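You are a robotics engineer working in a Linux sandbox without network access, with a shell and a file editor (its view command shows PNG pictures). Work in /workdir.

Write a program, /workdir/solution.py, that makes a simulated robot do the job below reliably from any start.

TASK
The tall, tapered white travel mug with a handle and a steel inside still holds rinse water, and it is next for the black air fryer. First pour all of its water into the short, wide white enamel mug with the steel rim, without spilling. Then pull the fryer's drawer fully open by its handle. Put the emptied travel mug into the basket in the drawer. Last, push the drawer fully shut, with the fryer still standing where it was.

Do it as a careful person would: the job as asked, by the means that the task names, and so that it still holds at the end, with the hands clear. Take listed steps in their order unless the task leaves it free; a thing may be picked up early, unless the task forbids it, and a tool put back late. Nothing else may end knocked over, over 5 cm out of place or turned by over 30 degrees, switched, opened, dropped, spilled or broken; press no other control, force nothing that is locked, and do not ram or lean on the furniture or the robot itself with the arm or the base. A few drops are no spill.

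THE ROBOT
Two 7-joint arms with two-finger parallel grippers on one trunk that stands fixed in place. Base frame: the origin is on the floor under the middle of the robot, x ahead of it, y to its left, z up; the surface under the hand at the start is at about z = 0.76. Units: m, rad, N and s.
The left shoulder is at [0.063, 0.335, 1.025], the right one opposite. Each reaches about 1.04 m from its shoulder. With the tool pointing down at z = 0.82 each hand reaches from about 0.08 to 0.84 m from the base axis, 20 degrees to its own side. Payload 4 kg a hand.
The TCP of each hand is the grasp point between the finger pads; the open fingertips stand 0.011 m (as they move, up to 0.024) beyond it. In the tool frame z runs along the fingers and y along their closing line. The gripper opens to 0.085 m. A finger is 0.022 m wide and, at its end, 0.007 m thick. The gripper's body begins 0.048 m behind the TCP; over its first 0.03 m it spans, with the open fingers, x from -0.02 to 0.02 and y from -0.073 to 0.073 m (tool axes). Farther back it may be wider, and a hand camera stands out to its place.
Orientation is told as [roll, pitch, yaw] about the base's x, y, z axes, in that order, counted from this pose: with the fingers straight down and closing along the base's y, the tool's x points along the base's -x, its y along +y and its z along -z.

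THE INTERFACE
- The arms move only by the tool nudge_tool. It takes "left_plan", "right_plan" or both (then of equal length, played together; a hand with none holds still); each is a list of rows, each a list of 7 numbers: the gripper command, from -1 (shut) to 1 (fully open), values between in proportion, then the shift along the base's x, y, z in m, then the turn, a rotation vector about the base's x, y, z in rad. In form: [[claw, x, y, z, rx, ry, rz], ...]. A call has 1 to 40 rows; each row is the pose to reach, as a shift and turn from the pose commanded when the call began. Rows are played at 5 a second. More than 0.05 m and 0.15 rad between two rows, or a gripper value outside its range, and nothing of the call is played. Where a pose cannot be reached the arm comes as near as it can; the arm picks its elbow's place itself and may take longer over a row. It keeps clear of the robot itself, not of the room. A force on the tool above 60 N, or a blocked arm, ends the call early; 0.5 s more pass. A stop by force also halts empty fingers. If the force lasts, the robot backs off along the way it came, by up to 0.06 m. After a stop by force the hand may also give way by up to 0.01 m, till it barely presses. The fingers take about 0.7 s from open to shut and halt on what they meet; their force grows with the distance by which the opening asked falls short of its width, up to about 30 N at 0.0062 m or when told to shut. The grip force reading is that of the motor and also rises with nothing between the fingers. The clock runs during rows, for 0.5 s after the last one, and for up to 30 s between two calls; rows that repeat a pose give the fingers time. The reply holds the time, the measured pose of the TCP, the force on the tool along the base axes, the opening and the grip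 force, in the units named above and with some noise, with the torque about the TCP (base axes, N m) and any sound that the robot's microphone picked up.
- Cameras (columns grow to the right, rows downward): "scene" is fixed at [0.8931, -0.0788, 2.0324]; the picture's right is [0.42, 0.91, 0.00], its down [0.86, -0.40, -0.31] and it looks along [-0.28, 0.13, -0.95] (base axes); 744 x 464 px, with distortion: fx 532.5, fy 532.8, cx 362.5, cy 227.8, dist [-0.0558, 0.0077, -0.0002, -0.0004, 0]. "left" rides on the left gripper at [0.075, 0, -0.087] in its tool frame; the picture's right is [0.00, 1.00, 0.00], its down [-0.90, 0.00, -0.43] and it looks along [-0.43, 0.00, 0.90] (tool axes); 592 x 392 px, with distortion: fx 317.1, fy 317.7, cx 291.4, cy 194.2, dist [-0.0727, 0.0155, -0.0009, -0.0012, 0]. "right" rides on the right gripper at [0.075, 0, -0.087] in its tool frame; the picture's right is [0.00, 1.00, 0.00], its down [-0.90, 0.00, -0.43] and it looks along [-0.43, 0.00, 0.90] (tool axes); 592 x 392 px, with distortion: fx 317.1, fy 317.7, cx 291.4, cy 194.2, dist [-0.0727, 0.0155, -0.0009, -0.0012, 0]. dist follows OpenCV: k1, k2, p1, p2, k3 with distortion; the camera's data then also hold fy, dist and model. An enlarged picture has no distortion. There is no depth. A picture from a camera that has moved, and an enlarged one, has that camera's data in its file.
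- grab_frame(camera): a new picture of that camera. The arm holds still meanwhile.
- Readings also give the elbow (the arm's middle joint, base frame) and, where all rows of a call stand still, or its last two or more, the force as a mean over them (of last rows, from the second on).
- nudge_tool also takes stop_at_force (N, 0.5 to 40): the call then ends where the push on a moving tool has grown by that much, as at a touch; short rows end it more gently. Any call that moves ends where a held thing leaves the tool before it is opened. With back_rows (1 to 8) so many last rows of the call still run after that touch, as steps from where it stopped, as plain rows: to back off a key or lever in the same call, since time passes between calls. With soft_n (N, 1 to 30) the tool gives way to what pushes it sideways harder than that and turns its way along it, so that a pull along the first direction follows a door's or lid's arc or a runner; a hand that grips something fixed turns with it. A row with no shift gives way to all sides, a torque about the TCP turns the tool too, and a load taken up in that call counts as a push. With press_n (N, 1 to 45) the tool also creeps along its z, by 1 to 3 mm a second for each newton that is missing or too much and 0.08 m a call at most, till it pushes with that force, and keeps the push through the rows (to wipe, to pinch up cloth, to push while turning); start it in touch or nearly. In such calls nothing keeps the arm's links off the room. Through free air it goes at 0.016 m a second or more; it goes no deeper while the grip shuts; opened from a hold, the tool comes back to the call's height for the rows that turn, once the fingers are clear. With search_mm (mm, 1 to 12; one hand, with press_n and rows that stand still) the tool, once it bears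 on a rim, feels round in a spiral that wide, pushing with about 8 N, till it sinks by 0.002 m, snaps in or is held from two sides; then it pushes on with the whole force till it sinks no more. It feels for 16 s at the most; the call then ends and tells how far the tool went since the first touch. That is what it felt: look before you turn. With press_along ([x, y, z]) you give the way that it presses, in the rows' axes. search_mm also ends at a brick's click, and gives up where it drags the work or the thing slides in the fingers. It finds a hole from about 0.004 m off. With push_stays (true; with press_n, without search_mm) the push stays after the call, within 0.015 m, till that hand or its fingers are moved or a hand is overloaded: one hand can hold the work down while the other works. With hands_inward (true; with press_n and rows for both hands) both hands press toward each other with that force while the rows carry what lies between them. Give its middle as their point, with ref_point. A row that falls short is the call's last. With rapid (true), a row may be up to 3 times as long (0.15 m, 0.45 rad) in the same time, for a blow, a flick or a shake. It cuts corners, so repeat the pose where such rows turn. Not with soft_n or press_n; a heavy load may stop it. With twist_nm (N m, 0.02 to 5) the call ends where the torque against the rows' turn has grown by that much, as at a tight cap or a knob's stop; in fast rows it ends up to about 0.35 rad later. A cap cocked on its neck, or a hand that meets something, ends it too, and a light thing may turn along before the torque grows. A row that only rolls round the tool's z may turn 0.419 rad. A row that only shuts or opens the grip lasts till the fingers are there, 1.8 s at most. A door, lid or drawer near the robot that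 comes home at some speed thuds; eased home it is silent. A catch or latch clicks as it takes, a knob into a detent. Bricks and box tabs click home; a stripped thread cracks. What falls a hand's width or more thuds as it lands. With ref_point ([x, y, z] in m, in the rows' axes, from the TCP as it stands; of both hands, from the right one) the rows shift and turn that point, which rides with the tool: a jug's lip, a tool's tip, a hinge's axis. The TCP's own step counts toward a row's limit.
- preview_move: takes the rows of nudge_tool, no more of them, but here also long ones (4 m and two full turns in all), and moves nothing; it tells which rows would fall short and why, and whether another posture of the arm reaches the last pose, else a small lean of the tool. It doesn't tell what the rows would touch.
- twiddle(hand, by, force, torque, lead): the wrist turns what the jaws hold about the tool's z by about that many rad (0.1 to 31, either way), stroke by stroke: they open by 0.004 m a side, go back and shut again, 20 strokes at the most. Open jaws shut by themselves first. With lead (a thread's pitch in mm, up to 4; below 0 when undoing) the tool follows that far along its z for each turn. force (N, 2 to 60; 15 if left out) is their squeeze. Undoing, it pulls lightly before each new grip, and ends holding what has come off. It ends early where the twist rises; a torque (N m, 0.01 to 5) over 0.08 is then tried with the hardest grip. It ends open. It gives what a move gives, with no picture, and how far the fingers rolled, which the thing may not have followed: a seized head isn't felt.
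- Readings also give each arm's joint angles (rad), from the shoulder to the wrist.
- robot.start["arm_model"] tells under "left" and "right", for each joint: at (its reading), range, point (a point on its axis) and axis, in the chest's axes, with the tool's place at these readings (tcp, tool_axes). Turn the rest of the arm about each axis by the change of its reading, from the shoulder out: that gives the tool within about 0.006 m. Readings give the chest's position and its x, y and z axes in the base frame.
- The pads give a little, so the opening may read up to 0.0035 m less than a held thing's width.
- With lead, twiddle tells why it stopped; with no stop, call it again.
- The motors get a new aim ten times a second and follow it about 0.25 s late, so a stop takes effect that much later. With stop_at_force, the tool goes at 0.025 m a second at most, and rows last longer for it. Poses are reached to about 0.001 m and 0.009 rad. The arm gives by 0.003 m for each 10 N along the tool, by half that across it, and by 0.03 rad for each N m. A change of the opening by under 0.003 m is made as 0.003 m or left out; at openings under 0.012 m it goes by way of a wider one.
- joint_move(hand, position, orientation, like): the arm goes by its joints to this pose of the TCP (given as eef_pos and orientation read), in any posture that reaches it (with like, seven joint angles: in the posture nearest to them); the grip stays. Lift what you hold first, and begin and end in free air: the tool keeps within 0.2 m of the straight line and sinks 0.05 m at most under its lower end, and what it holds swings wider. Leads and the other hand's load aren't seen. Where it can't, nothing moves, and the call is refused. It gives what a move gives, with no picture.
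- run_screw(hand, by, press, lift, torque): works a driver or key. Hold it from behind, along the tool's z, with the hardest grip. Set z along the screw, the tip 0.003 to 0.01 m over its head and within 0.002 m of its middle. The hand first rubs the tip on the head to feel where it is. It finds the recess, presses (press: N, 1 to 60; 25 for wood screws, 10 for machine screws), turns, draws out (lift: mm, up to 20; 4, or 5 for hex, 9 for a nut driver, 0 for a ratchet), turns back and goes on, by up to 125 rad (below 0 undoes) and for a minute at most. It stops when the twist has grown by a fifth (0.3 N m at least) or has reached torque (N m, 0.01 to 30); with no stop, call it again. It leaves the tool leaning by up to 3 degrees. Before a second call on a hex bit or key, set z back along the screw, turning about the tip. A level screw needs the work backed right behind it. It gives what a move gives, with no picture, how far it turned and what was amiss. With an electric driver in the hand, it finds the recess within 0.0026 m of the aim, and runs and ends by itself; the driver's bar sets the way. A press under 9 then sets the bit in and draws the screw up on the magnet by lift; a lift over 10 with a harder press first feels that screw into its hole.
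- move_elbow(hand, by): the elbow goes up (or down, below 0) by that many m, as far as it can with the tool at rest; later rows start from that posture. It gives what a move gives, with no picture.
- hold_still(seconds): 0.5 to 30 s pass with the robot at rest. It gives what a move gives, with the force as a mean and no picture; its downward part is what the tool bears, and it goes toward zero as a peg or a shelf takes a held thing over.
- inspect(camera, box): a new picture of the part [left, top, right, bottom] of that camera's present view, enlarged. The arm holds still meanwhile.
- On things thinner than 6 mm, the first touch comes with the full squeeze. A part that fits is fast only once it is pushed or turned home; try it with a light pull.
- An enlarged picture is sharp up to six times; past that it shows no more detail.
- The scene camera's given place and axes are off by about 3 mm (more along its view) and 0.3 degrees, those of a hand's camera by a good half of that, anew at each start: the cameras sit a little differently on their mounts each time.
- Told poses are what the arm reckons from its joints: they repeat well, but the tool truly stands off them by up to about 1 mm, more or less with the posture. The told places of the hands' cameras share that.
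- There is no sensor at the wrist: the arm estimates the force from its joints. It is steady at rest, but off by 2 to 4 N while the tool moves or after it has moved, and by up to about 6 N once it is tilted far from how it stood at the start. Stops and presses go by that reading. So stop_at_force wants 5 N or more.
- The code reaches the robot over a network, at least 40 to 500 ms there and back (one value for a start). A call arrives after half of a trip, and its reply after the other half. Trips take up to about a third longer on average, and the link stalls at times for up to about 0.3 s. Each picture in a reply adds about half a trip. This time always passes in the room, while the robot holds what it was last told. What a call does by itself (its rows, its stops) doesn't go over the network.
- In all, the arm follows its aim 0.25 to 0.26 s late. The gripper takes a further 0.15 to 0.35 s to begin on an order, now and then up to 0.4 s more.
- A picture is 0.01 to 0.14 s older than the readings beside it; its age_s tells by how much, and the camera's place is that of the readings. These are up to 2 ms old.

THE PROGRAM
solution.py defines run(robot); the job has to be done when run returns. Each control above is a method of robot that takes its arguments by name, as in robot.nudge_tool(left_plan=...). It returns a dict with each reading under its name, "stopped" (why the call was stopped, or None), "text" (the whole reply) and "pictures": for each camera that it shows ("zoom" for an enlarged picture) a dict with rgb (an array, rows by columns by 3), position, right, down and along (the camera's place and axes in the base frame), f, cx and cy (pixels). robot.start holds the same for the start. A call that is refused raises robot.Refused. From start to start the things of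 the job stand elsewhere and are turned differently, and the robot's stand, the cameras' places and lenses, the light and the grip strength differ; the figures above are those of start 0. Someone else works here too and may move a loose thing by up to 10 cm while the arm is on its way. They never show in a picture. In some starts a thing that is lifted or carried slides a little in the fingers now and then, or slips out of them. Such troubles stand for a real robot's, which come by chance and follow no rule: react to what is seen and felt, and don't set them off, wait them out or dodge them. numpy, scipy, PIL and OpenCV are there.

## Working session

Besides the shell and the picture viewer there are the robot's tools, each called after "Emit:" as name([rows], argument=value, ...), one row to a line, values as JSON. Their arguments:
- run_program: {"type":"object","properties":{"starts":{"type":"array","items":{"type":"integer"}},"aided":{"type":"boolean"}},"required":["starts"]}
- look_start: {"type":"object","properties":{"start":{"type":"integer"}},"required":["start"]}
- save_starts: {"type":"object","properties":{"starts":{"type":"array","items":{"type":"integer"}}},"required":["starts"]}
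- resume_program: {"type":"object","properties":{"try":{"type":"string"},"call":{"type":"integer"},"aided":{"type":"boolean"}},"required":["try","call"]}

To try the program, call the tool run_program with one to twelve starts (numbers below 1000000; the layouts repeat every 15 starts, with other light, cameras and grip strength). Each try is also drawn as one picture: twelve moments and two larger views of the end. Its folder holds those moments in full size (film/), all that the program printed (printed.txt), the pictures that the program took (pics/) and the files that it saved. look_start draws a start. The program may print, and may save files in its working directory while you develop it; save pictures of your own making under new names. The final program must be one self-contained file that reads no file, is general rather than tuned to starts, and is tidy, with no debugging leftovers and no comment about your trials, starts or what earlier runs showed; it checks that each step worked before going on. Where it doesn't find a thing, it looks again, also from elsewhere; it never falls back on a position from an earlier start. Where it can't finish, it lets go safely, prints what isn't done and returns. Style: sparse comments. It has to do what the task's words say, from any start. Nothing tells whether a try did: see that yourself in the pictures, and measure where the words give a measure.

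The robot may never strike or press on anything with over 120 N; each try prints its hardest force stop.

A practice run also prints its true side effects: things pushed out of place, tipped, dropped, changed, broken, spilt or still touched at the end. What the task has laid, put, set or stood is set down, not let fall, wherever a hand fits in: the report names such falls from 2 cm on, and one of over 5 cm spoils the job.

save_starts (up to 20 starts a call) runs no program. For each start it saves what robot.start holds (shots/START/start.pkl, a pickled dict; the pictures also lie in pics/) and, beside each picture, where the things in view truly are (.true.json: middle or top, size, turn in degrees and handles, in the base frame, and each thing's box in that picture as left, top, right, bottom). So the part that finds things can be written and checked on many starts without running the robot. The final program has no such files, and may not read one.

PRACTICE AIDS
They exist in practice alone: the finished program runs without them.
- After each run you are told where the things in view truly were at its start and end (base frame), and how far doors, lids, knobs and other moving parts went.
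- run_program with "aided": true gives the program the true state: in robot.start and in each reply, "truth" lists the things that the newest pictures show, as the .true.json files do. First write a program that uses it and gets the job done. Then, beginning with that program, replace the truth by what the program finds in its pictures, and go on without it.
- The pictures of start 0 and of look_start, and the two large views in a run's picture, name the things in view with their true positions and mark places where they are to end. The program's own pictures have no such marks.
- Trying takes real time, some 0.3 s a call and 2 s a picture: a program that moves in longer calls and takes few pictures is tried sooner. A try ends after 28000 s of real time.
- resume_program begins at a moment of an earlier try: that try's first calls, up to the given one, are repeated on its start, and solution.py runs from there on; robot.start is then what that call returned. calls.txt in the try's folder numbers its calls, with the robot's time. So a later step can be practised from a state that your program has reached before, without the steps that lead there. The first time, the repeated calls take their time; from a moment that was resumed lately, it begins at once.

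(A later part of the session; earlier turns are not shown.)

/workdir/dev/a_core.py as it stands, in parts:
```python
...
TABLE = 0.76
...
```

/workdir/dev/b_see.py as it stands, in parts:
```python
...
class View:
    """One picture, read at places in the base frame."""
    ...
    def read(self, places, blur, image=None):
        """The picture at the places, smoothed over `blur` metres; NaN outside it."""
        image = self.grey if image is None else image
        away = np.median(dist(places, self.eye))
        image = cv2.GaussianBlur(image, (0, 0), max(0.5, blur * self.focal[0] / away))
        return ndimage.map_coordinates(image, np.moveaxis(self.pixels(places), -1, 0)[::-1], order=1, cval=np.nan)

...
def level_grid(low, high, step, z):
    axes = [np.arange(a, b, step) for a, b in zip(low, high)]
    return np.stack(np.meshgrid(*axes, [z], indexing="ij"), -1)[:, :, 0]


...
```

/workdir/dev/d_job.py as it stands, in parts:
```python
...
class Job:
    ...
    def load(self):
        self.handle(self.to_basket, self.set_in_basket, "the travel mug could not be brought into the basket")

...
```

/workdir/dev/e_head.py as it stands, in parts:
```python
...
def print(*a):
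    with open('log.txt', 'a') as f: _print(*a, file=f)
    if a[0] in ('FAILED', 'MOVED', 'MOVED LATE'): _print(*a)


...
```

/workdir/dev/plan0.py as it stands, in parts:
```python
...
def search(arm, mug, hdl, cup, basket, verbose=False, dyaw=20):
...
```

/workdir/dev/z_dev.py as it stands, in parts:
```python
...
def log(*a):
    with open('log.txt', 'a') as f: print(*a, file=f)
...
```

Emit:
resume_program(try="018_start8", call=79, aided=true)

```text
start 8: the program ran to its end; ended at 167 s after 19 calls; force stops 0; side effects: travel mug is still touched; picture: runs/022_start8/film.png
truly, at the start (base frame, m): travel mug middle [0.423, 0.128, 0.822], turned 28.0 degrees; enamel mug middle [0.269, -0.244, 0.799], turned 153.0 degrees; air fryer drawer middle [0.803, 0.156, 0.864], slid to 0.0 (shut 0.0, open 0.235)
truly, at the end (base frame, m): travel mug middle [0.725, 0.021, 1.038], turned 121.0 degrees; enamel mug middle [0.269, -0.244, 0.799], turned 153.0 degrees; air fryer drawer middle [0.709, -0.059, 0.864], slid to 0.235 (shut 0.0, open 0.235); air fryer timer dial middle [0.797, 0.141, 1.045], turned to 0.0 degrees (shut 0.0, open 300.0); air fryer temperature dial middle [0.819, 0.189, 1.066], turned to 0.0 degrees (shut 0.0, open 240.0); basket catch middle [0.696, -0.089, 0.941], slid to -0.0 (shut 0.0, open 0.012); fryer basket middle [0.74, 0.012, 0.866], turned -114.0 degrees; button guard middle [0.675, -0.136, 0.956], slid to 0.0 (shut 0.0, open 0.022); basket release button middle [0.676, -0.134, 0.95], slid to -0.0 (shut 0.0, open 0.005); air fryer middle [0.836, 0.23, 0.912], turned -114.0 degrees; butcher paper sheet middle [0.59, -0.316, 0.76], its own corners [[0.572, -0.167, 0.76], [0.47, -0.407, 0.761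], [0.608, -0.465, 0.761], [0.71, -0.226, 0.76]], 100% lying open; tumbler lid middle [0.592, -0.012, 0.768], turned -70.0 degrees; teal silicone wrap hook bar middle [0.868, 0.088, 0.764], turned -89.0 degrees; green silicone wrap middle [0.766, -0.101, 0.762], its own corners [[0.83, -0.201, 0.766], [0.814, 0.008, 0.766], [0.702, -0.001, 0.766], [0.719, -0.21, 0.766]], 100% lying open; teal silicone wrap middle [0.871, -0.027, 0.763], its own corners [[0.809, 0.076, 0.766], [0.813, -0.132, 0.768], [0.932, -0.129, 0.766], [0.928, 0.078, 0.766]], 100% lying open; green silicone wrap hook bar middle [0.775, -0.216, 0.764], turned 95.0 degrees
truly, parts that move: air fryer drawer slides from 0 (shut) to 235 (open) mm: 0 at the start, 0 to 235 on the way, 235 at the end; air fryer timer dial turns from 0 (shut) to 300 (open) degrees: 0 at the start, 0 to 0 on the way, 0 at the end; button guard slides from 0 (shut) to 22 (open) mm: 0 at the start, 0 to 0 on the way, 0 at the end; basket release button slides from 0 (shut) to 5 (open) mm: -0 at the start, -0 to -0 on the way, -0 at the end; air fryer temperature dial turns from 0 (shut) to 240 (open) degrees: 0 at the start, 0 to 0 on the way, 0 at the end; green silicone wrap hasp turns from 0 (shut) to -80 (open) degrees: 128 at the start, 128 to 128 on the way, 128 at the end; tape drum turns from 0 (shut) to 360 (open) degrees: -0 at the start, -0 to -0 on the way, -0 at the end; teal silicone wrap hasp turns from 0 (shut) to -80 (open) degrees: 124 at the start, 124 to 124 on the way, 124 at the end
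151.5 [0.458 0.148 0.846] 0.0129 None [33.  0. 31.] 1
153.2 [0.458 0.149 0.862] 0.0129 None [33.  0. 31.] 1
155.8 [0.458 0.148 0.947] 0.0129 None [34. -0. 31.] 1
158.4 [0.476 0.155 1.019] 0.0129 None [34.  0. 31.] 12
160.3 [0.53  0.145 1.047] 0.0129 None [35.  0. 31.] 21
162.8 [0.597 0.118 1.047] 0.0129 None [35.  0. 30.] 21
164.6 [0.662 0.089 1.046] 0.0129 None [35.  1. 31.] 21
166.4 [0.701 0.061 1.047] 0.0129 None [35.  0. 31.] 21
```

```bash
cd /workdir && cat > dev/hk.py <<'EOF'
import sys,glob,re,numpy as np
for pat in sys.argv[1:]:
  for d in sorted(glob.glob('/workdir/runs/%s_start*'%pat)):
    T=open(d+'/log.txt').read()
    for m in re.finditer(r'> hook (\w+)\n(.*?)< hook',T,re.S):
        h=m.group(1); pre=re.findall(r'grab \w+ \(\(t (\[.*?\]) (\S+)',T[:m.start()])
        if not pre: continue
        t=np.array(eval(pre[-1][0])); yaw=float(pre[-1][1]); x=np.array([np.cos(yaw),np.sin(yaw),0])
        p=np.array(eval(re.findall(r'nudge \w+ (\[.*?\])',m.group(2))[-1]))
        ws=[]; rs=[]; pp=p
        for l in T[m.end():].split('\n'):
            a=re.search(r'nudge %s (\[.*?\]) F .*? w (\S+)'%h,l)
            if a:
                w=float(a.group(2)); pp=np.array(eval(a.group(1)))
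                if w>.02: break
                ws.append(round(w*1e4))
                if w<.005: break
            g=re.search(r'grab %s \(\(t (\[.*?\]) (\S+) (\d+)'%h,l)
            if g and int(g.group(3))<8: rs.append('%.1f/%s'%(np.linalg.norm((eval(g.group(1))-pp)[:2])*1000,g.group(3)))
        w0=[round(float(w)*1e4) for w in re.findall(r' w (\S+)',m.group(2)) if float(w)<.02]
        print(d[14:].replace('start',''),h[0],'r %.1f y %.1f z %.1f'%((t-p)@x*1000,np.cross(x,t-p)[2]*1000,(t-p)[2]*1000),w0,[w for i,w in enumerate(ws) if i==0 or w!=ws[i-1]],' '.join(rs[:3]))
EOF
python3 dev/hk.py 016 017 018 021
```

```text
016_0 r r 57.7 y -0.5 z 36.7 [128] [128] 56.7/0 57.0/0 57.1/0
016_0 l r 58.0 y 1.9 z 36.7 [157, 128] [128] 57.6/0 57.3/1
017_1 l r 59.7 y -1.9 z 36.6 [130] [130] 57.5/0 57.5/0 56.4/1
017_1 l r 59.6 y -0.6 z 36.8 [130] [130] 57.1/0 57.8/0
017_2 l r 56.4 y -0.9 z 37.0 [129] [129] 56.0/0 56.9/0 56.7/1
017_2 l r 55.2 y -1.8 z 37.6 [129] [129] 56.1/1 56.3/1
017_3 l r 58.0 y -1.7 z 36.6 [128] [128] 57.1/0 56.8/0 56.9/0
017_3 l r 57.8 y -1.4 z 36.6 [128] [128] 56.4/0 56.5/0
017_4 r r 57.5 y -0.7 z 36.7 [157, 129] [129] 57.1/1 56.3/1 57.0/1
017_4 l r 59.7 y 1.1 z 37.0 [129] [129] 57.9/0 57.3/0
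017_5 r r 58.0 y 2.0 z 36.9 [128] [128, 160] 56.6/0 56.7/0 56.0/0
017_5 l r 58.3 y -1.0 z 36.4 [128] [128] 57.7/0 56.8/0
017_6 r r 58.6 y 0.7 z 37.1 [128] [128] 57.3/1 57.1/1 57.3/0
017_6 l r 57.3 y 3.5 z 37.0 [128] [128] 57.1/1 57.3/1
017_7 r r 58.1 y 3.2 z 36.8 [127] [127] 56.9/0 56.1/0 57.0/1
017_7 l r 59.1 y -0.9 z 36.9 [127] [127, 137] 57.2/1 58.3/3
018_10 l r 57.8 y -1.2 z 36.9 [156, 127] [125, 127, 125] 56.8/0 56.2/0 56.9/0
018_10 r r 58.9 y 1.4 z 36.4 [125] [132, 0] 57.6/2
018_8 l r 57.4 y 0.3 z 36.8 [156, 129] [129] 56.7/0 56.5/0 56.1/0
018_8 l r 56.6 y 0.3 z 37.1 [156, 129] [129, 0] 55.6/0 56.0/0
018_9 r r 55.9 y 0.2 z 36.9 [128] [128] 55.8/0 56.0/0 57.7/0
018_9 r r 56.2 y 1.6 z 36.6 [128] [128] 56.7/0 56.8/0
021_10 l r 56.1 y 1.6 z 36.8 [127] [127, 125, 127] 56.9/0 56.8/0 56.6/1
021_10 r r 56.9 y -1.7 z 37.5 [127] [127] 56.5/1 57.0/1
021_11 l r 53.0 y 0.4 z 37.6 [129] [129, 136] 56.8/1 57.5/1 56.8/2
021_11 l r 54.5 y 0.6 z 37.6 [129] [129] 56.8/1 56.6/1
021_12 r r 57.0 y -1.3 z 36.9 [128] [128] 56.9/1 56.9/1 56.9/1
021_12 r r 54.4 y 1.6 z 37.2 [128] [128] 56.2/1 56.2/1
021_13 r r 55.6 y -0.2 z 36.6 [130] [122, 130, 122, 130] 56.6/1 56.5/0 57.0/1
021_13 r r 56.1 y 1.0 z 37.6 [130] [130] 56.4/0 57.2/0
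021_14 r r 56.0 y 1.8 z 36.3 [129] [129] 57.0/1 57.4/1 57.6/1
021_14 l r 52.6 y -1.0 z 37.5 [129] [129] 56.1/1 56.7/1
021_8 l r 55.4 y -0.4 z 36.5 [129] [129] 56.0/0 56.2/0 55.8/1
021_8 r r 52.7 y -0.1 z 37.1 [129] [129, 136] 56.6/1 56.4/2
```

```bash
cd /workdir && grep -h -o '"name": "\(air fryer\|air fryer drawer\|fryer basket\|air fryer basket\)",[^}]*' -r shots runs/*/pics --include=*.true.json 2>/dev/null | sed 's/"box".*//' | awk -F'"' '!s[$4]++' | cut -c1-300; python3 - <<'EOF'
import pickle,json,glob
t=json.load(open(glob.glob('/workdir/shots/0/pics/*scene*.true.json')[0]))
t=t if isinstance(t,list) else t.get('things',t)
print([x for x in t if 'fryer' in x['name']])
for f in ('a_core','b_see'): exec(open(f'/workdir/dev/{f}.py').read())
ims=[]
for i in (0,3,5,9,11,13):
    v=View(pickle.load(open(f'/workdir/shots/{i}/start.pkl','rb'))['pictures']['scene'])
    grid = level_grid([0.1, -0.7], [0.9, 0.7], 0.003, TABLE)
    fine, broad = v.read(grid, 0.003), v.read(grid, 0.012)
    busy = ~(np.abs(fine - broad) < 0.06) | (fine < np.nanpercentile(fine, 70) - 0.5)
    im=np.nan_to_num(np.stack([v.read(grid,0.001,v.rgb[...,c]) for c in (2,1,0)],-1)); im[busy]=im[busy]*.5+[0,0,120]
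    ims.append(im[::-1,::-1].astype(np.uint8))
cv2.imwrite('/tmp/s.png',np.vstack([np.hstack(ims[k:k+2]) for k in (0,2,4)]))
EOF
```

```text
"name": "air fryer drawer", "centre": [0.803, 0.156, 0.864], "handles": [[0.756, 0.048, 0.901]], "moves": "slides", "axis": [-0.4, -0.92, 0.0], "now": 0.0, "shut_open": [0.0, 0.235], 
[{'name': 'air fryer drawer', 'centre': [0.853, 0.206, 0.864], 'handles': [[0.806, 0.098, 0.901]], 'moves': 'slides', 'axis': [-0.4, -0.92, 0.0], 'now': 0.0, 'shut_open': [0.0, 0.235], 'box': [411, 267, 489, 379]}]
```

View /tmp/s.png

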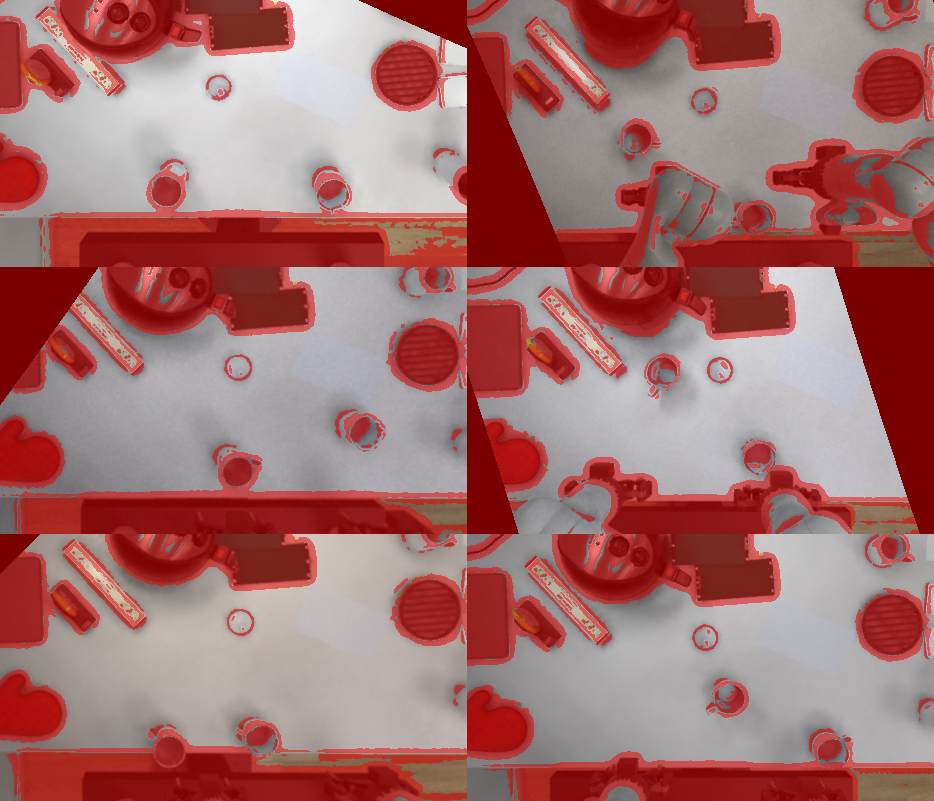

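```bash
cd /workdir; ls dev; wc -l dev/*.py; cat dev/build.sh; cat dev/a_core.py
```

```text
a_core.py
b_see.py
base.py
build.sh
c_body.py
d_aided.py
d_job.py
e1.py
e10.py
e11.py
e12.py
e2.py
e3.py
e4.py
e5.py
e6.py
e7.py
e8.py
e9.py
e_head.py
hk.py
kin.py
lg.sh
mock.py
old_body.py
old_core.py
old_job1.py
plan0.py
plan1.py
planlib.py
sheet.py
sm.py
t_cal.py
t_dial.py
t_h.py
t_m.py
t_ov.py
t_plan.py
t_plan2.py
t_plan3.py
t_plan4.py
t_prof.py
t_see.py
t_see2.py
tri.py
z_dev.py
   382 dev/a_core.py
   169 dev/b_see.py
    45 dev/base.py
   112 dev/c_body.py
   260 dev/d_aided.py
   418 dev/d_job.py
    16 dev/e1.py
    41 dev/e10.py
    18 dev/e11.py
    21 dev/e12.py
    37 dev/e2.py
    41 dev/e3.py
    19 dev/e4.py
    42 dev/e5.py
    48 dev/e6.py
    34 dev/e7.py
    38 dev/e8.py
    18 dev/e9.py
   253 dev/e_head.py
    21 dev/hk.py
    31 dev/kin.py
   102 dev/mock.py
    72 dev/old_body.py
   225 dev/old_core.py
   379 dev/old_job1.py
   112 dev/plan0.py
    17 dev/plan1.py
    60 dev/planlib.py
     9 dev/sheet.py
    13 dev/sm.py
    49 dev/t_cal.py
    17 dev/t_dial.py
    13 dev/t_h.py
    14 dev/t_m.py
    14 dev/t_ov.py
    47 dev/t_plan.py
    32 dev/t_plan2.py
    36 dev/t_plan3.py
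    37 dev/t_plan4.py
    12 dev/t_prof.py
    14 dev/t_see.py
    28 dev/t_see2.py
    19 dev/tri.py
    62 dev/z_dev.py
  3447 total
#!/bin/bash
cd /workdir/dev; cat a_core.py b_see.py c_body.py d_job.py > ../solution.py
[ "$1" = final ] || cat z_dev.py >> ../solution.py
python3 -m py_compile ../solution.py && wc -l ../solution.py
"""Pour the travel mug into the enamel mug, then shut it in the air fryer's basket."""
import itertools

import cv2
import numpy as np
from scipy import ndimage, signal
from scipy.spatial import cKDTree
from scipy.spatial.transform import Rotation

rad = np.radians
UP = np.array([0.0, 0.0, 1.0])
OTHER = {"left": "right", "right": "left"}
TOOL_DOWN = np.diag([-1.0, 1.0, -1.0])
CAMERA_IN_TOOL = np.array([0.075, 0.0, -0.087])
CAMERA_LEAN = np.arcsin(0.43)
POLE = np.array([[-0.05, 0.0, z] for z in np.arange(0.8, 1.65, 0.07)])
SWIVELS = rad([-60, -40, -20, 0, 20, 40, 60])
TABLE = 0.76

# "Mug" is the travel mug and "cup" the enamel one; each is placed by the middle of its rim.
MUG_HEIGHT, MUG_RADIUS, CUP_HEIGHT = 0.124, 0.042, 0.078
HOVER, LOW_HOVER, NEAR, CARRY = 0.18, 0.12, 0.07, 0.1
FULL_TILT = rad(106)
WIDE, ROUND_STRAP = 0.085, 0.048

# The fryer is placed by its red button; lengths count outward along the drawer, heights from the table.
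BUTTON_HEIGHT, GRIP_HEIGHT, BASKET_FLOOR, OVER_DRAWER = 0.193, 0.141, 0.048, 0.22
BUTTON_TO_GRIP, BUTTON_TO_BASKET, DRAWER_TRAVEL, STAND_OFF = 0.036, -0.159, 0.235, 0.22


class Failed(Exception):
    pass


# ---------------------------------------------------------------- geometry

def unit(v):
    v = np.asarray(v, float)
    return v / np.linalg.norm(v, axis=-1, keepdims=True)


def dist(a, b):
    return np.linalg.norm(np.subtract(a, b), axis=-1)


def gap(places, others):
    return cKDTree(others).query(places)[0]


def wrap(a):
    return (a + np.pi) % (2 * np.pi) - np.pi


def heading(a):
    a = np.asarray(a, float)
    return np.stack([np.cos(a), np.sin(a), 0 * a], -1)


def bearing(v):
    return np.arctan2(v[..., 1], v[..., 0])


def about(axis, angle):
    return Rotation.from_rotvec(np.asarray(axis, float) * np.asarray(angle, float)[..., None]).as_matrix()


def apply(R, v):
    return np.einsum("...ij,...j->...i", R, v)


def inverse(R):
    return np.swapaxes(R, -1, -2)


def turn_between(Ra, Rb):
    return Rotation.from_matrix(Rb @ Ra.T).as_rotvec()


def leaning(yaw, lean):
    """Tool axes with the fingers `lean` from straight down toward `yaw`, the camera on top."""
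    return about(UP, yaw) @ about([0, 1, 0], np.pi - np.asarray(lean)) @ np.diag([-1.0, -1.0, 1.0])


def between(a, b, step, turn):
    """Poses from a (left out) to b, at most `step` and `turn` apart."""
    spin = turn_between(a[1], b[1])
    n = int(max(1, np.ceil(dist(a[0], b[0]) / step), np.ceil(np.linalg.norm(spin) / turn)))
    return [(a[0] + (b[0] - a[0]) * t, Rotation.from_rotvec(spin * t).as_matrix() @ a[1])
            for t in np.arange(1, n + 1) / n]


# ---------------------------------------------------------------- arm model

class Arm:
    """Kinematics of one arm, for many postures at once."""

    def __init__(self, model, chest):
        self.at, self.range = np.array(model["at"]), np.array(model["range"])
        self.point, self.axis = np.array(model["point"]) + chest, unit(model["axis"])
        self.tcp, self.axes = np.array(model["tcp"]) + chest, np.array(model["tool_axes"]).T
        self.skew = np.array([np.cross(np.eye(3), a) for a in self.axis])
        tip, R, joints, axes = (x[0] for x in self.forward(np.zeros((1, 7))))
        self.upright, self.sign, self.shoulder = R, np.sign(axes.sum(1)), joints[1]
        self.upper, self.fore, self.hand = np.diff([joints[1, 2], joints[3, 2], joints[5, 2], tip[2]])
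        self.column = self.shoulder - np.outer([0.0, 0.08, 0.16], UP)

    def forward(self, q):
        R, shift = np.broadcast_to(np.eye(3), (len(q), 3, 3)), 0.0
        joints, axes = [], []
        for i, K in enumerate(self.skew):
            joints.append(R @ self.point[i] + shift)
            axes.append(R @ self.axis[i])
            d = (q[:, i] - self.at[i])[:, None, None]
            R = R @ (np.eye(3) + np.sin(d) * K + (1 - np.cos(d)) * (K @ K))
            shift = joints[-1] - R @ self.point[i]
        return R @ self.tcp + shift, R @ self.axes, np.stack(joints, 1), np.stack(axes, 1)

    def follow(self, q, p, R, rounds=2):
        """The postures nearest to q that reach the poses, and how far they miss."""
        for k in range(rounds + 1):
            tip, now, joints, axes = self.forward(q)
            error = np.hstack([p - tip, 0.15 * np.cross(inverse(now), inverse(R)).sum(1)])
            if k < rounds:
                Jt = np.concatenate([np.cross(axes, tip[:, None] - joints), 0.3 * axes], 2)
                step = Jt @ np.linalg.solve(inverse(Jt) @ Jt + 1e-4 * np.eye(6), error[..., None])
                q = np.clip(q + step[..., 0], *self.range.T)
        return q, np.linalg.norm(error, axis=1)

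    def posture(self, p, R, swivel, flip):
        """Postures with the elbow `swivel` from straight up; `flip` picks the wrist's branch."""
        reach = p - self.hand * R[..., 2] - self.shoulder
        span = np.linalg.norm(reach, axis=-1, keepdims=True)
        along = np.broadcast_to(reach / span, (len(swivel), 3))
        side = unit(np.cross(UP, along))
        out = np.cross(along, side) * np.cos(swivel)[:, None] + side * np.sin(swivel)[:, None]
        c = np.clip((self.upper ** 2 + span ** 2 - self.fore ** 2) / (2 * self.upper * span), -1, 0.995)
        upper = along * c + out * np.sqrt(1 - c * c)
        q, F = [], np.eye(3)
        for link, other in ((upper, 0), (unit(reach - upper * self.upper), 0), (R[..., 2], flip)):
            v = apply(inverse(F), link)
            q += [wrap(bearing(v) + np.pi * other), np.arccos(np.clip(v[:, 2], -1, 1)) * (1 - 2 * other)]
            F = F @ about(UP, q[-2]) @ about([0, 1, 0], q[-1])
        q.append(bearing((inverse(F) @ R @ self.upright.T)[..., 0]))
        return self.follow(np.clip(np.stack(q, 1) * self.sign, *self.range.T), p, R, 5)[0]

    def body(self, q):
        """Points along the upper arm (4), the forearm (4) and the hand (4), then the camera."""
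        tip, R, joints, _ = self.forward(q)
        t = np.array([0.25, 0.5, 0.75, 1.0])[:, None]
        ends = [joints[:, 1], joints[:, 3], joints[:, 5], tip]
        links = [a[:, None] + (b - a)[:, None] * t for a, b in zip(ends, ends[1:])]
        return np.concatenate(links + [(tip + R @ CAMERA_IN_TOOL)[:, None]], 1)

    def sweep(self, q, poses):
        """The points of the arm at each of the poses, going there from posture q."""
        postures = [q]
        for pose in poses:
            postures.append(self.follow(postures[-1][None], *pose, 4)[0][0])
        return self.body(np.array(postures[1:]))

    def stowed(self):
        outward = [0.2, 0.5 * np.sign(self.shoulder[1]), 0.84]
        return np.vstack([self.column, self.shoulder + np.outer([0.1, 0.2, 0.3, 0.4], outward)])


def clearance(arm, q, others, fryer):
    """Room to spare in each posture: 1 is ample, below 0 is too little."""
    body = arm.body(q)
    beside = dist(body[:, 3:, :2], fryer[:2]) - 0.18
    return np.min([
        (np.minimum(q - arm.range[:, 0], arm.range[:, 1] - q).min(1) - 0.05) / 0.25,
        (gap(body, others).min(1) - 0.15) / 0.06,
        (gap(body[:, 7:], arm.column).min(1) - 0.15) / 0.06,
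        (body[:, :9, 2].min(1) - TABLE - 0.14) / 0.04,
        np.maximum(beside, body[:, 3:, 2] - TABLE - 0.38).min(1) / 0.015,
    ], 0)


class Trial:
    """Plays many candidate motions on the arm model and keeps those with room to spare."""

    def __init__(self, arm, others, fryer, **known):
        self.arm, self.others, self.fryer = arm, np.vstack([POLE, others]), fryer
        self.data = {k: np.array([v], float) for k, v in dict(known, room=1, cost=0).items()}

    def __getitem__(self, name):
        return self.data[name]

    def __setitem__(self, name, value):
        self.data[name] = value

    def keep(self, which):
        self.data = {k: v[which] for k, v in self.data.items()}
        if not len(self["room"]):
            raise Failed("the arm has no room for the motion")

    def branch(self, **choices):
        grid = np.array(list(itertools.product(*choices.values())), float)
        n = len(self["room"])
        self.keep(np.repeat(np.arange(n), len(grid)))
        self.data.update(zip(choices, np.tile(grid, (n, 1)).T))

    def begin(self, motion, step=None, swivels=SWIVELS):
        self.branch(swivel=swivels, flip=[0, 1])
        self["first"] = self["q"] = self.arm.posture(*motion(self, step), self["swivel"], self["flip"])
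        self["cost"] = self["cost"] + 0.1 * np.abs(self["swivel"])
        self.go(motion, [step])

    def go(self, motion, steps):
        for step in steps:
            q, miss = self.arm.follow(self["q"], *motion(self, step))
            self["room"] = np.min([
                self["room"], clearance(self.arm, q, self.others, self.fryer), (q[:, 3] - 0.2) / 0.3,
                (0.004 - miss) / 0.003, (0.7 - np.abs(q - self["q"]).max(1)) / 0.35], 0)
            self["q"] = q
            self.keep(self["room"] > 0)

    def ranked(self, count=1):
        score = self["room"] - self["cost"]
        return [dict({k: v[i] for k, v in self.data.items()}, score=score[i]) for i in np.argsort(-score)[:count]]


# ---------------------------------------------------------------- motions
# Each gives the tool's pose for one plan or a whole trial. The mug's x axis points away from its handle.

# The pads reach into the handle's loop, so that its top is clamped behind them.
HOOK = np.array([-0.056, 0.0, -0.037]), leaning(0.0, rad(10))


def tool_for(place, R):
    return place + apply(R, HOOK[0]), R @ HOOK[1]


def mug_in(tool):
    R = tool[1] @ HOOK[1].T
    return tool[0] - R @ HOOK[0], R


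def holding(place, yaw, tilt=0.0):
    """The mug is tilted back toward its handle about its middle."""
    R = about(UP, yaw) @ about([0, -1, 0], tilt)
    return tool_for(place + MUG_HEIGHT / 2 * (R[..., 2] - UP), R)


def lifting(plan, rise):
    return holding(plan["place"] + np.multiply.outer(rise, UP), plan["yaw"])


def carrying(plan, u):
    along = u * u * (3 - 2 * u)
    place = plan["start"] + (plan["goal"] - plan["start"]) * [along, along, min(1, 4 * u)]
    return holding(place, plan["yaw"] + u * plan["spin"], min(1, 3 * u) * plan["tilt"])


def lowering(plan, u):
    place = plan["goal"] + u * (plan["end"] - plan["goal"])
    return holding(place, plan["yaw"] + plan["spin"], max(0, 1 - 1.1 * u) * plan["tilt"])


def leaving(plan, u):
    return holding(plan["end"] + np.multiply.outer(u * plan["hover"], UP), plan["yaw"] + plan["spin"])


def tipping(plan, u):
    """Tilts the mug with the rim's point `lip` just over the cup's opening."""
    yaw, tilt = plan["yaw"] + plan["spin"] + u * plan["drift"], u * FULL_TILT
    way = heading(yaw + plan["lip"])
    R = about(np.cross(UP, way), tilt + 0 * yaw) @ about(UP, yaw)
    over = np.interp(tilt, rad([0, 15, 30, 45, 60, 75, 90]), [0.146, 0.127, 0.088, 0.054, 0.037, 0.027, 0.021])
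    return tool_for(plan["cup"] - 0.011 * way + over * UP - MUG_RADIUS * apply(R, heading(plan["lip"])), R)


def pulling(plan, where):
    """The hand with the drawer `out` metres open, `back` metres off its handle."""
    out, back = where
    R = leaning(bearing(-plan["out"]), plan["lean"])
    return plan["grip"] + out * plan["out"] - back * R[..., 2], R


def watching(plan, _=None):
    sight = leaning(plan["around"], plan["slant"])
    R = sight @ about(UP, plan["roll"]) @ about([0, 1, 0], CAMERA_LEAN)
    return plan["target"] - sight[..., 2] * plan["away"][..., None] - R @ CAMERA_IN_TOOL, R


def steps(count, first=0.0, last=1.0):
    return np.linspace(first, last, count + 1)[1:]


def choose_hover(trial):
    trial.branch(hover=[HOVER, LOW_HOVER])
    trial["cost"] = trial["cost"] + 5 * (HOVER - trial["hover"])


def try_taking(trial):
    choose_hover(trial)
    trial.begin(lambda plan, _: lifting(plan, plan["hover"]))
    trial.go(lifting, [LOW_HOVER, 0.06, 0.0, 0.05, CARRY])
    trial["start"] = trial["place"] + CARRY * UP
    return trial


def try_carrying(trial, tilt=0.0):
    trial.branch(turns=[-1, 0, 1], tilt=[tilt])
    trial["spin"] = wrap(trial["aim"] - trial["yaw"]) + 2 * np.pi * trial["turns"]
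    trial["cost"] = trial["cost"] + 0.04 * np.abs(trial["spin"])
    trial.keep(np.abs(trial["spin"]) < 4.3)
    trial.go(carrying, steps(18))
    return trial


def try_pouring(trial, cup):
    trial.branch(aim=rad(np.arange(0, 360, 20)))
    other_shoulder = trial.arm.shoulder * [1, -1, 1]
    trial["cost"] = trial["cost"] + 0.3 * np.maximum(0, np.cos(trial["aim"] - bearing(cup - other_shoulder))) ** 2
    trial["cup"] = np.tile(cup, (len(trial["aim"]), 1))
    trial["goal"] = cup - 0.053 * heading(trial["aim"]) + 0.146 * UP
    try_carrying(trial)
    trial.branch(lip=rad([-60, -30, 0, 30, 60]), drift=rad([-40, 0, 40]))
    trial["cost"] = trial["cost"] + 0.15 * np.abs(trial["lip"]) + 0.1 * np.abs(trial["drift"])
    trial.go(tipping, np.linspace(0, 1, 13))
    return trial


def try_standing(trial, spots, yaw, cup, drawer):
    trial.branch(spot=range(len(spots)), aim=yaw + rad(np.arange(0, 360, 30)))
    trial["end"] = np.array(spots)[trial["spot"].astype(int)]
    trial["goal"] = trial["end"] + CARRY * UP
    handle = trial["end"] - 0.06 * heading(trial["aim"])
    trial["cost"] = trial["cost"] + 30 * np.maximum(0, 0.2 - gap(handle[:, :2], drawer[:, :2]))
    trial.keep(np.minimum(dist(trial["end"][:, :2], cup[:2]), dist(handle[:, :2], cup[:2])) > 0.115)
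    try_carrying(trial)
    trial.go(lowering, steps(2))
    choose_hover(trial)
    trial.go(leaving, steps(3))
    return trial


def try_loading(trial, basket):
    trial.branch(aim=bearing(basket - trial.arm.shoulder) + rad([-20, 0, 20]))
    trial["end"] = basket + 0.013 * heading(trial["aim"]) + MUG_HEIGHT * UP
    trial["goal"] = trial["end"] + (OVER_DRAWER - BASKET_FLOOR) * UP
    try_carrying(trial, rad(20))
    trial.go(lowering, steps(5))
    return trial


def sliding(start, end):
    return [(start, STAND_OFF), (start, 0.12), (start, 0.06), *((out, 0.0) for out in np.linspace(start, end, 5)),
            (end, 0.06), (end, 0.12), (end, STAND_OFF)]


def try_sliding(trial, start, end):
    trial.branch(lean=rad([45, 50, 55, 60]))
    trial["cost"] = trial["cost"] + np.abs(trial["lean"] - rad(55))
    trial.begin(pulling, (start, STAND_OFF))
    trial.go(pulling, sliding(start, end))
    return trial


def try_watching(trial, blockers):
    trial.branch(around=rad(np.arange(0, 360, 20)), slant=rad([15, 30, 45, 57]), away=[0.38, 0.5, 0.62, 0.75],
                 roll=rad([0, 60, -60, 180]))
    trial.keep(watching(trial)[0][:, 2] > TABLE + 0.27)
    trial.begin(watching, swivels=rad([-40, 0, 40]))
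    back = -leaning(trial["around"], trial["slant"])[..., 2] * trial["away"][:, None]
    free = gap(trial["target"][:, None] + back[:, None] * steps(8)[1:, None], blockers).min(1)
    trial["room"] = np.minimum(trial["room"], 0.6)
    trial["cost"] = trial["cost"] + 0.6 * trial["away"] + 0.15 * trial["slant"] + 10 * np.maximum(0, 0.13 - free)
    return trial


def course(plan):
    """The tool's poses for a planned use of the mug."""
    poses = [lifting(plan, rise) for rise in (plan["hover"], NEAR, 0.0, CARRY)] if "place" in plan else []
    if "goal" in plan:
        poses += [carrying(plan, u) for u in steps(9)]
    if "end" in plan:
        poses += [lowering(plan, u) for u in steps(2)]
    if "lip" in plan:
        poses += [tipping(plan, u) for u in steps(8)]
    return poses
```

```bash
cd /workdir; cat dev/b_see.py
```

```text
# ---------------------------------------------------------------- seeing

REACH = 0.85
MUG_RIM, CUP_RIM = 0.0417, 0.043
# The top of the mug's handle: distances from the axis, heights from the rim.
STRAP_TOP = [0.046, 0.06, 0.068, 0.073], [-0.015, -0.014, -0.017, -0.023]
STRAP_HALF_WIDTH = 0.008
# The fryer's two dials: outward from the button, height over the table, slope.
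DIALS, DIAL_RADIUS = [(-0.0695, 0.281, rad(30)), (-0.1195, 0.305, rad(15))], 0.024


class View:
    """One picture, read at places in the base frame."""

    def __init__(self, picture):
        self.rgb = picture["rgb"].astype(np.float32)
        self.grey = np.log(self.rgb.mean(2) + 15)
        self.eye = np.array(picture["position"])
        self.axes = np.array([picture["right"], picture["down"], picture["along"]])
        self.focal = np.array([picture["f"], picture.get("fy", picture["f"])])
        self.middle = np.array([picture["cx"], picture["cy"]])
        self.lens = np.array(picture.get("dist", np.zeros(5)), float)

    def pixels(self, places):
        local = (places - self.eye) @ self.axes.T
        xy = local[..., :2] / np.maximum(local[..., 2:], 1e-3)
        r2, (k1, k2, p1, p2) = (xy ** 2).sum(-1, keepdims=True), self.lens[:4]
        bent = xy * (1 + k1 * r2 + k2 * r2 ** 2 + 2 * (xy @ [p2, p1])[..., None]) + r2 * [p2, p1]
        return self.middle + self.focal * bent

    def read(self, places, blur, image=None):
        """The picture at the places, smoothed over `blur` metres; NaN outside it."""
        image = self.grey if image is None else image
        away = np.median(dist(places, self.eye))
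        image = cv2.GaussianBlur(image, (0, 0), max(0.5, blur * self.focal[0] / away))
        return ndimage.map_coordinates(image, np.moveaxis(self.pixels(places), -1, 0)[::-1], order=1, cval=np.nan)

    def box(self, place, half):
        """The part of the picture round a place, or None if that is out of view."""
        middle, size = self.pixels(place), np.array(self.grey.shape[::-1])
        if (middle < 0).any() or (middle > size).any():
            return None
        span = half * self.focal[0] / ((place - self.eye) @ self.axes[2])
        return np.clip([middle - span, middle + span], 0, size).astype(int).ravel().tolist()


def mount_error(view, tool):
    """How far a hand's camera sits from its told place, in tool axes, judged by the open fingertips."""
    span = np.arange(-0.015, 0.015, 0.0001)
    A, b, shifts = np.zeros((3, 3)), np.zeros(3), []
    for side in (-1, 1):
        corner = np.array([0.011, side * WIDE / 2, 0.011])
        grid = corner + np.stack(np.meshgrid(-span, side * span, [0.0], indexing="ij"), -1)[:, :, 0]
        light = np.exp(view.read(tool[0] + grid @ tool[1].T, 0.0003))
        edges = [ndimage.uniform_filter1d(slope, 41, axis, origin=-20).clip(0)
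                 for slope, axis in zip(np.gradient(-light), (1, 0))]
        dark = np.roll(light, (-15, -15), (0, 1)) < 0.7 * np.median(light[:100])
        score = (edges[0] * edges[1] * dark)[50:250, 50:250]
        seen = grid[50:250, 50:250].reshape(-1, 3)[score.argmax()]
        ray = unit(seen - CAMERA_IN_TOOL)
        across = np.eye(3) - np.outer(ray, ray)
        A, b = A + across, b + across @ (corner - CAMERA_IN_TOOL)
        shifts.append(seen - corner)
    error = np.linalg.solve(A, b)
    return error if abs(shifts[0][0] - shifts[1][0]) < 0.0012 and np.linalg.norm(error) < 0.009 else np.zeros(3)


def level_grid(low, high, step, z):
    axes = [np.arange(a, b, step) for a, b in zip(low, high)]
    return np.stack(np.meshgrid(*axes, [z], indexing="ij"), -1)[:, :, 0]


def ring_guesses(view, z, radius):
    """Places at height z round which the picture shows a ring of that radius, best first."""
    grid = level_grid([0.05, -REACH], [REACH + 0.05, REACH], 0.002, z)
    dx, dy = np.gradient(view.read(grid, 0.001))
    slope = np.nan_to_num(dx + 1j * dy)
    offset = np.add.outer(np.arange(-25, 26), 1j * np.arange(-25, 26)) * 0.002
    band = np.exp(-0.5 * ((np.abs(offset) - radius) / 0.0018) ** 2)
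    kernel = band * np.exp(-2j * np.angle(offset)) / band.sum()
    score = signal.fftconvolve(slope ** 2 / (np.abs(slope) ** 2 + 0.04 ** 2), kernel, "same").real
    peaks = (score == ndimage.maximum_filter(score, 21)) & (score > 0.2) & (dist(grid[..., :2], 0) < REACH)
    return grid[peaks][np.argsort(-score[peaks])[:3]]


def fit_rim(view, place, size, R=np.eye(3), reach=0.009):
    """Fits a steel rim near `place`, square to R's z axis.

    Gives its middle in that plane, how far beyond the plane its size puts it, the share of it
    that was seen, and how much brighter it is than the wall inside it."""
    rays = heading(np.arange(120) * np.pi / 60) @ R.T
    radius = size
    for span in (reach, 0.005, 0.003):
        radii = radius + np.arange(-span, span, 0.0002)
        slope = np.abs(np.gradient(view.read(place + rays[:, None] * radii[:, None], 0.0002), axis=1))
        ridge = ndimage.gaussian_filter1d(np.nan_to_num(slope / (slope + 0.03)), 5, axis=1, mode="constant")
        found, sharp = radii[ridge.argmax(1)], ridge.max(1) > 0.2
        if sharp.sum() < 30:
            return None
        A, r = np.column_stack([rays @ R[:, :2], np.ones(120)])[sharp], found[sharp]
        triples = np.random.default_rng(0).integers(len(r), size=(200, 3))
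        fits = apply(np.linalg.pinv(A[triples]), r[triples])
        fit = fits[np.minimum(np.abs(fits @ A.T - r), 0.0012).sum(1).argmin()]
        for _ in range(2):
            good = np.abs(A @ fit - r) < 0.0012
            fit = np.linalg.lstsq(A[good], r[good], rcond=None)[0]
        place, radius = place + R[:, :2] @ fit[:2], fit[2]
        if abs(radius / size - 1) > 0.3:
            return None
    bands = view.read(place + rays[sharp][good][:, None] * (radius - np.array([[0.007], [0.0015], [0.0]])), 0.0007)
    inside, *rim = np.median(np.nan_to_num(bands), 0)
    beyond = (size / radius - 1) * ((view.eye - place) @ R[:, 2])
    return dict(place=place, beyond=beyond, share=good.sum() / 120, shine=max(rim) - inside)


def handle_scores(view, mug, yaws):
    """How well the picture shows a white strap with two straight edges, for each yaw of the mug."""
    out = np.arange(0.047, 0.0725, 0.001)
    across = STRAP_HALF_WIDTH + np.arange(-0.0024, 0.002, 0.0004)
    x, side, y = np.meshgrid(out, [-1, 1], across)
    local = np.stack([-x, side * y, np.interp(x, *STRAP_TOP)], -1)
    grey = view.read(mug + apply(about(UP, yaws)[:, None, None, None], local), 0.0003)
    lengthwise, crosswise = np.nan_to_num(np.gradient(grey, 1, 0.4, axis=(2, 3)))
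    steady = ndimage.uniform_filter1d(crosswise, 9, axis=2) ** 2
    busy = ndimage.uniform_filter(crosswise ** 2 + 3 * lengthwise ** 2, (1, 1, 9, 3))
    edges = (steady / (np.maximum(busy, steady) + 0.02 ** 2)).max(3)
    white = np.nan_to_num(grey[..., :1]).min(1) - np.percentile(view.grey, 90) + 0.8
    return (edges * np.clip(white / 0.3, 0, 1).transpose(0, 2, 1)).mean(2).min(1)


def find_button(view):
    """The middle of the small red patch on black at the button's height, or None."""
    grid = level_grid([0.3, -0.7], [1.1, 0.7], 0.001, TABLE + BUTTON_HEIGHT)
    red, green, blue = np.moveaxis(view.rgb + 15, 2, 0)
    redness = np.nan_to_num(view.read(grid, 0.0005, (red - np.maximum(green, blue)) / red * (red > 80)))
    grey = view.read(grid, 0.001)
    labels, count = ndimage.label(redness > 0.3)
    best, least = None, 0.0
    for label, part in enumerate(ndimage.find_objects(labels), 1):
        patch = labels[part] == label
        if 150 < patch.sum() < 700:
            place = grid[part][patch].mean(0)
            around = view.read(place + 0.024 * heading(np.arange(40) * np.pi / 20), 0.001)
            darkness = np.percentile(np.nan_to_num(around, nan=9), 40) - np.nanpercentile(grey[::9, ::9], 80)
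            if darkness < min(least, -0.7):
                best, least = place, darkness
    return best


def fryer_axis(view, button):
    """The way out of the drawer, from the two dark dials in line with the button, and how clear they are."""
    yaws = rad(np.arange(0, 360, 0.25))
    ring = heading(np.arange(36) * np.pi / 18)
    local = np.array([[[out, 0, z - BUTTON_HEIGHT] + (DIAL_RADIUS + d) * ring @ about([0, 1, 0], slope).T
                       for out, z, slope in DIALS] for d in (-0.002, 0.002)])
    grey = view.read(button + apply(about(UP, yaws)[:, None, None, None], local), 0.0012)
    score = np.nan_to_num(np.tanh(grey[:, 1] - grey[:, 0])).mean((1, 2))
    return heading(yaws[score.argmax()]), score.max()


def water_tint(view, mug, R):
    """How much greener the mug's bottom is than its steel wall; water tints it teal."""
    red, green, _ = np.moveaxis(np.log(view.rgb + 15), 2, 0)
    ring = heading(np.arange(60) * np.pi / 30)
    bottom, wall = (np.nanmedian(view.read(mug + (radius * ring - depth * UP) @ R.T, 0.002, green - red))
                    for radius, depth in ((0.02, 0.115), (0.037, 0.045)))
    return bottom - wall
```

```bash
cd /workdir; cat dev/c_body.py
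```

```text
# ---------------------------------------------------------------- the robot

class Body:
    """The robot's controls in absolute poses."""

    def __init__(self, robot):
        self.robot, self.now = robot, robot.start
        chest = np.array(robot.start["chest position"])
        self.arms = {hand: Arm(model, chest) for hand, model in robot.start["arm_model"].items()}
        self.claw = dict.fromkeys(OTHER, 1.0)
        self.mount = {hand: mount_error(View(robot.start["pictures"][hand]), self.pose(hand)) for hand in OTHER}

    def pose(self, hand):
        turn = Rotation.from_euler("xyz", self.now[hand + "_orientation"]).as_matrix()
        return np.array(self.now[hand + "_eef_pos"]), turn @ TOOL_DOWN

    def joints(self, hand):
        return np.array(self.now[hand + "_joint angles"])

    def opening(self, hand):
        return self.now[hand + "_gripper_width"]

    def points(self, hand):
        arm = self.arms[hand]
        return np.vstack([arm.column, arm.body(self.joints(hand)[None])[0]])

    def placed(self, camera, picture):
        view = View(picture)
        if camera in self.mount:
            view.eye += self.pose(camera)[1] @ self.mount[camera]
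        return view

    def view(self, camera):
        return self.placed(camera, self.robot.grab_frame(camera=camera)["pictures"][camera])

    def zoom(self, camera, box):
        try:
            return self.placed(camera, self.robot.inspect(camera=camera, box=box)["pictures"]["zoom"])
        except self.robot.Refused:
            return None

    def rows(self, hand, poses):
        p0, R0 = self.pose(hand)
        rows = [[self.claw[hand], *map(float, p - p0), *map(float, turn_between(R0, R))] for p, R in poses]
        return {hand + "_plan": rows}

    def play(self, hand, poses, **options):
        """Moves through the poses; False where the move was stopped or fell short."""
        dense = []
        for pose in poses:
            dense += between(dense[-1] if dense else self.pose(hand), pose, 0.045, 0.13)
        while dense:
            spins = np.cumsum([0.0] + [np.linalg.norm(turn_between(a[1], b[1])) for a, b in zip(dense, dense[1:])])
            count = min(40, int(np.searchsorted(spins, 2.4)))
            part, dense = dense[:count], dense[count:]
            self.now = self.robot.nudge_tool(**self.rows(hand, part), **options)
            if self.now["stopped"] or "out of reach" in self.now["text"]:
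                return False
        return True

    def line(self, hand, pose, step=0.025, **options):
        return self.play(hand, between(self.pose(hand), pose, step, 0.08), **options)

    def shift(self, hand, by, step=0.025, **options):
        p, R = self.pose(hand)
        return self.line(hand, (p + by, R), step, **options)

    def grip(self, hand, opening, **options):
        self.claw[hand] = 2 * opening / WIDE - 1
        self.now = self.robot.nudge_tool(**self.rows(hand, [self.pose(hand)]), **options)

    def wait(self, seconds):
        self.now = self.robot.hold_still(seconds=seconds)

    def jump(self, hand, q):
        p, R = (x[0] for x in self.arms[hand].forward(q[None])[:2])
        angles = Rotation.from_matrix(R @ TOOL_DOWN).as_euler("xyz")
        try:
            self.now = self.robot.joint_move(hand=hand, position=p.tolist(), orientation=angles.tolist(),
                                             like=q.tolist())
        except self.robot.Refused:
            return False
        return not self.now["stopped"]

    def route(self, hand, goal, others, fryer, seed):
        """Postures on a free way to the goal by one waypoint, or None."""
        arm, start, random = self.arms[hand], self.joints(hand), np.random.default_rng(seed)
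        spread = np.linspace(0.3 * (seed > 0), 1.2, 300)[:, None]
        vias = np.clip((start + goal) / 2 + spread * random.normal(size=(300, 7)), *arm.range.T)[:, None]
        t = np.linspace(0, 1, 13)[:, None]
        ways = np.concatenate([start + t * (vias - start), vias + t[1:] * (goal - vias)], 1)
        q = ways.reshape(-1, 7)
        over = (arm.body(q)[:, 8:, 2].min(1) - TABLE - 0.25) / 0.04
        room = np.stack([clearance(arm, q, np.vstack([POLE, others]), fryer), over], 1).reshape(300, -1, 2)
        wanted = np.minimum(0.4, np.linspace(room[0, 0], room[0, -1], 25)) - 0.1
        length = np.linalg.norm(np.diff(ways, axis=1) * [1, 1, 0.7, 1, 0.5, 0.5, 0.3], axis=2).sum(1)
        length[(room < wanted).any((1, 2))] = np.inf
        return ways[length.argmin()] if np.isfinite(length.min()) else None

    def travel(self, hand, goal, others, fryer):
        """Takes the empty hand to a posture; False where no way is found."""
        for seed in range(4):
            if np.abs(goal - self.joints(hand)).max() < 0.05:
                return True
            way = self.route(hand, goal, others, fryer, seed)
            if way is not None:
                stops = way[3::3] if np.abs(np.diff(way, axis=0)).max() > 0.1 else way[12::12]
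                if all(self.jump(hand, q) for q in stops):
                    return True
        return False
```

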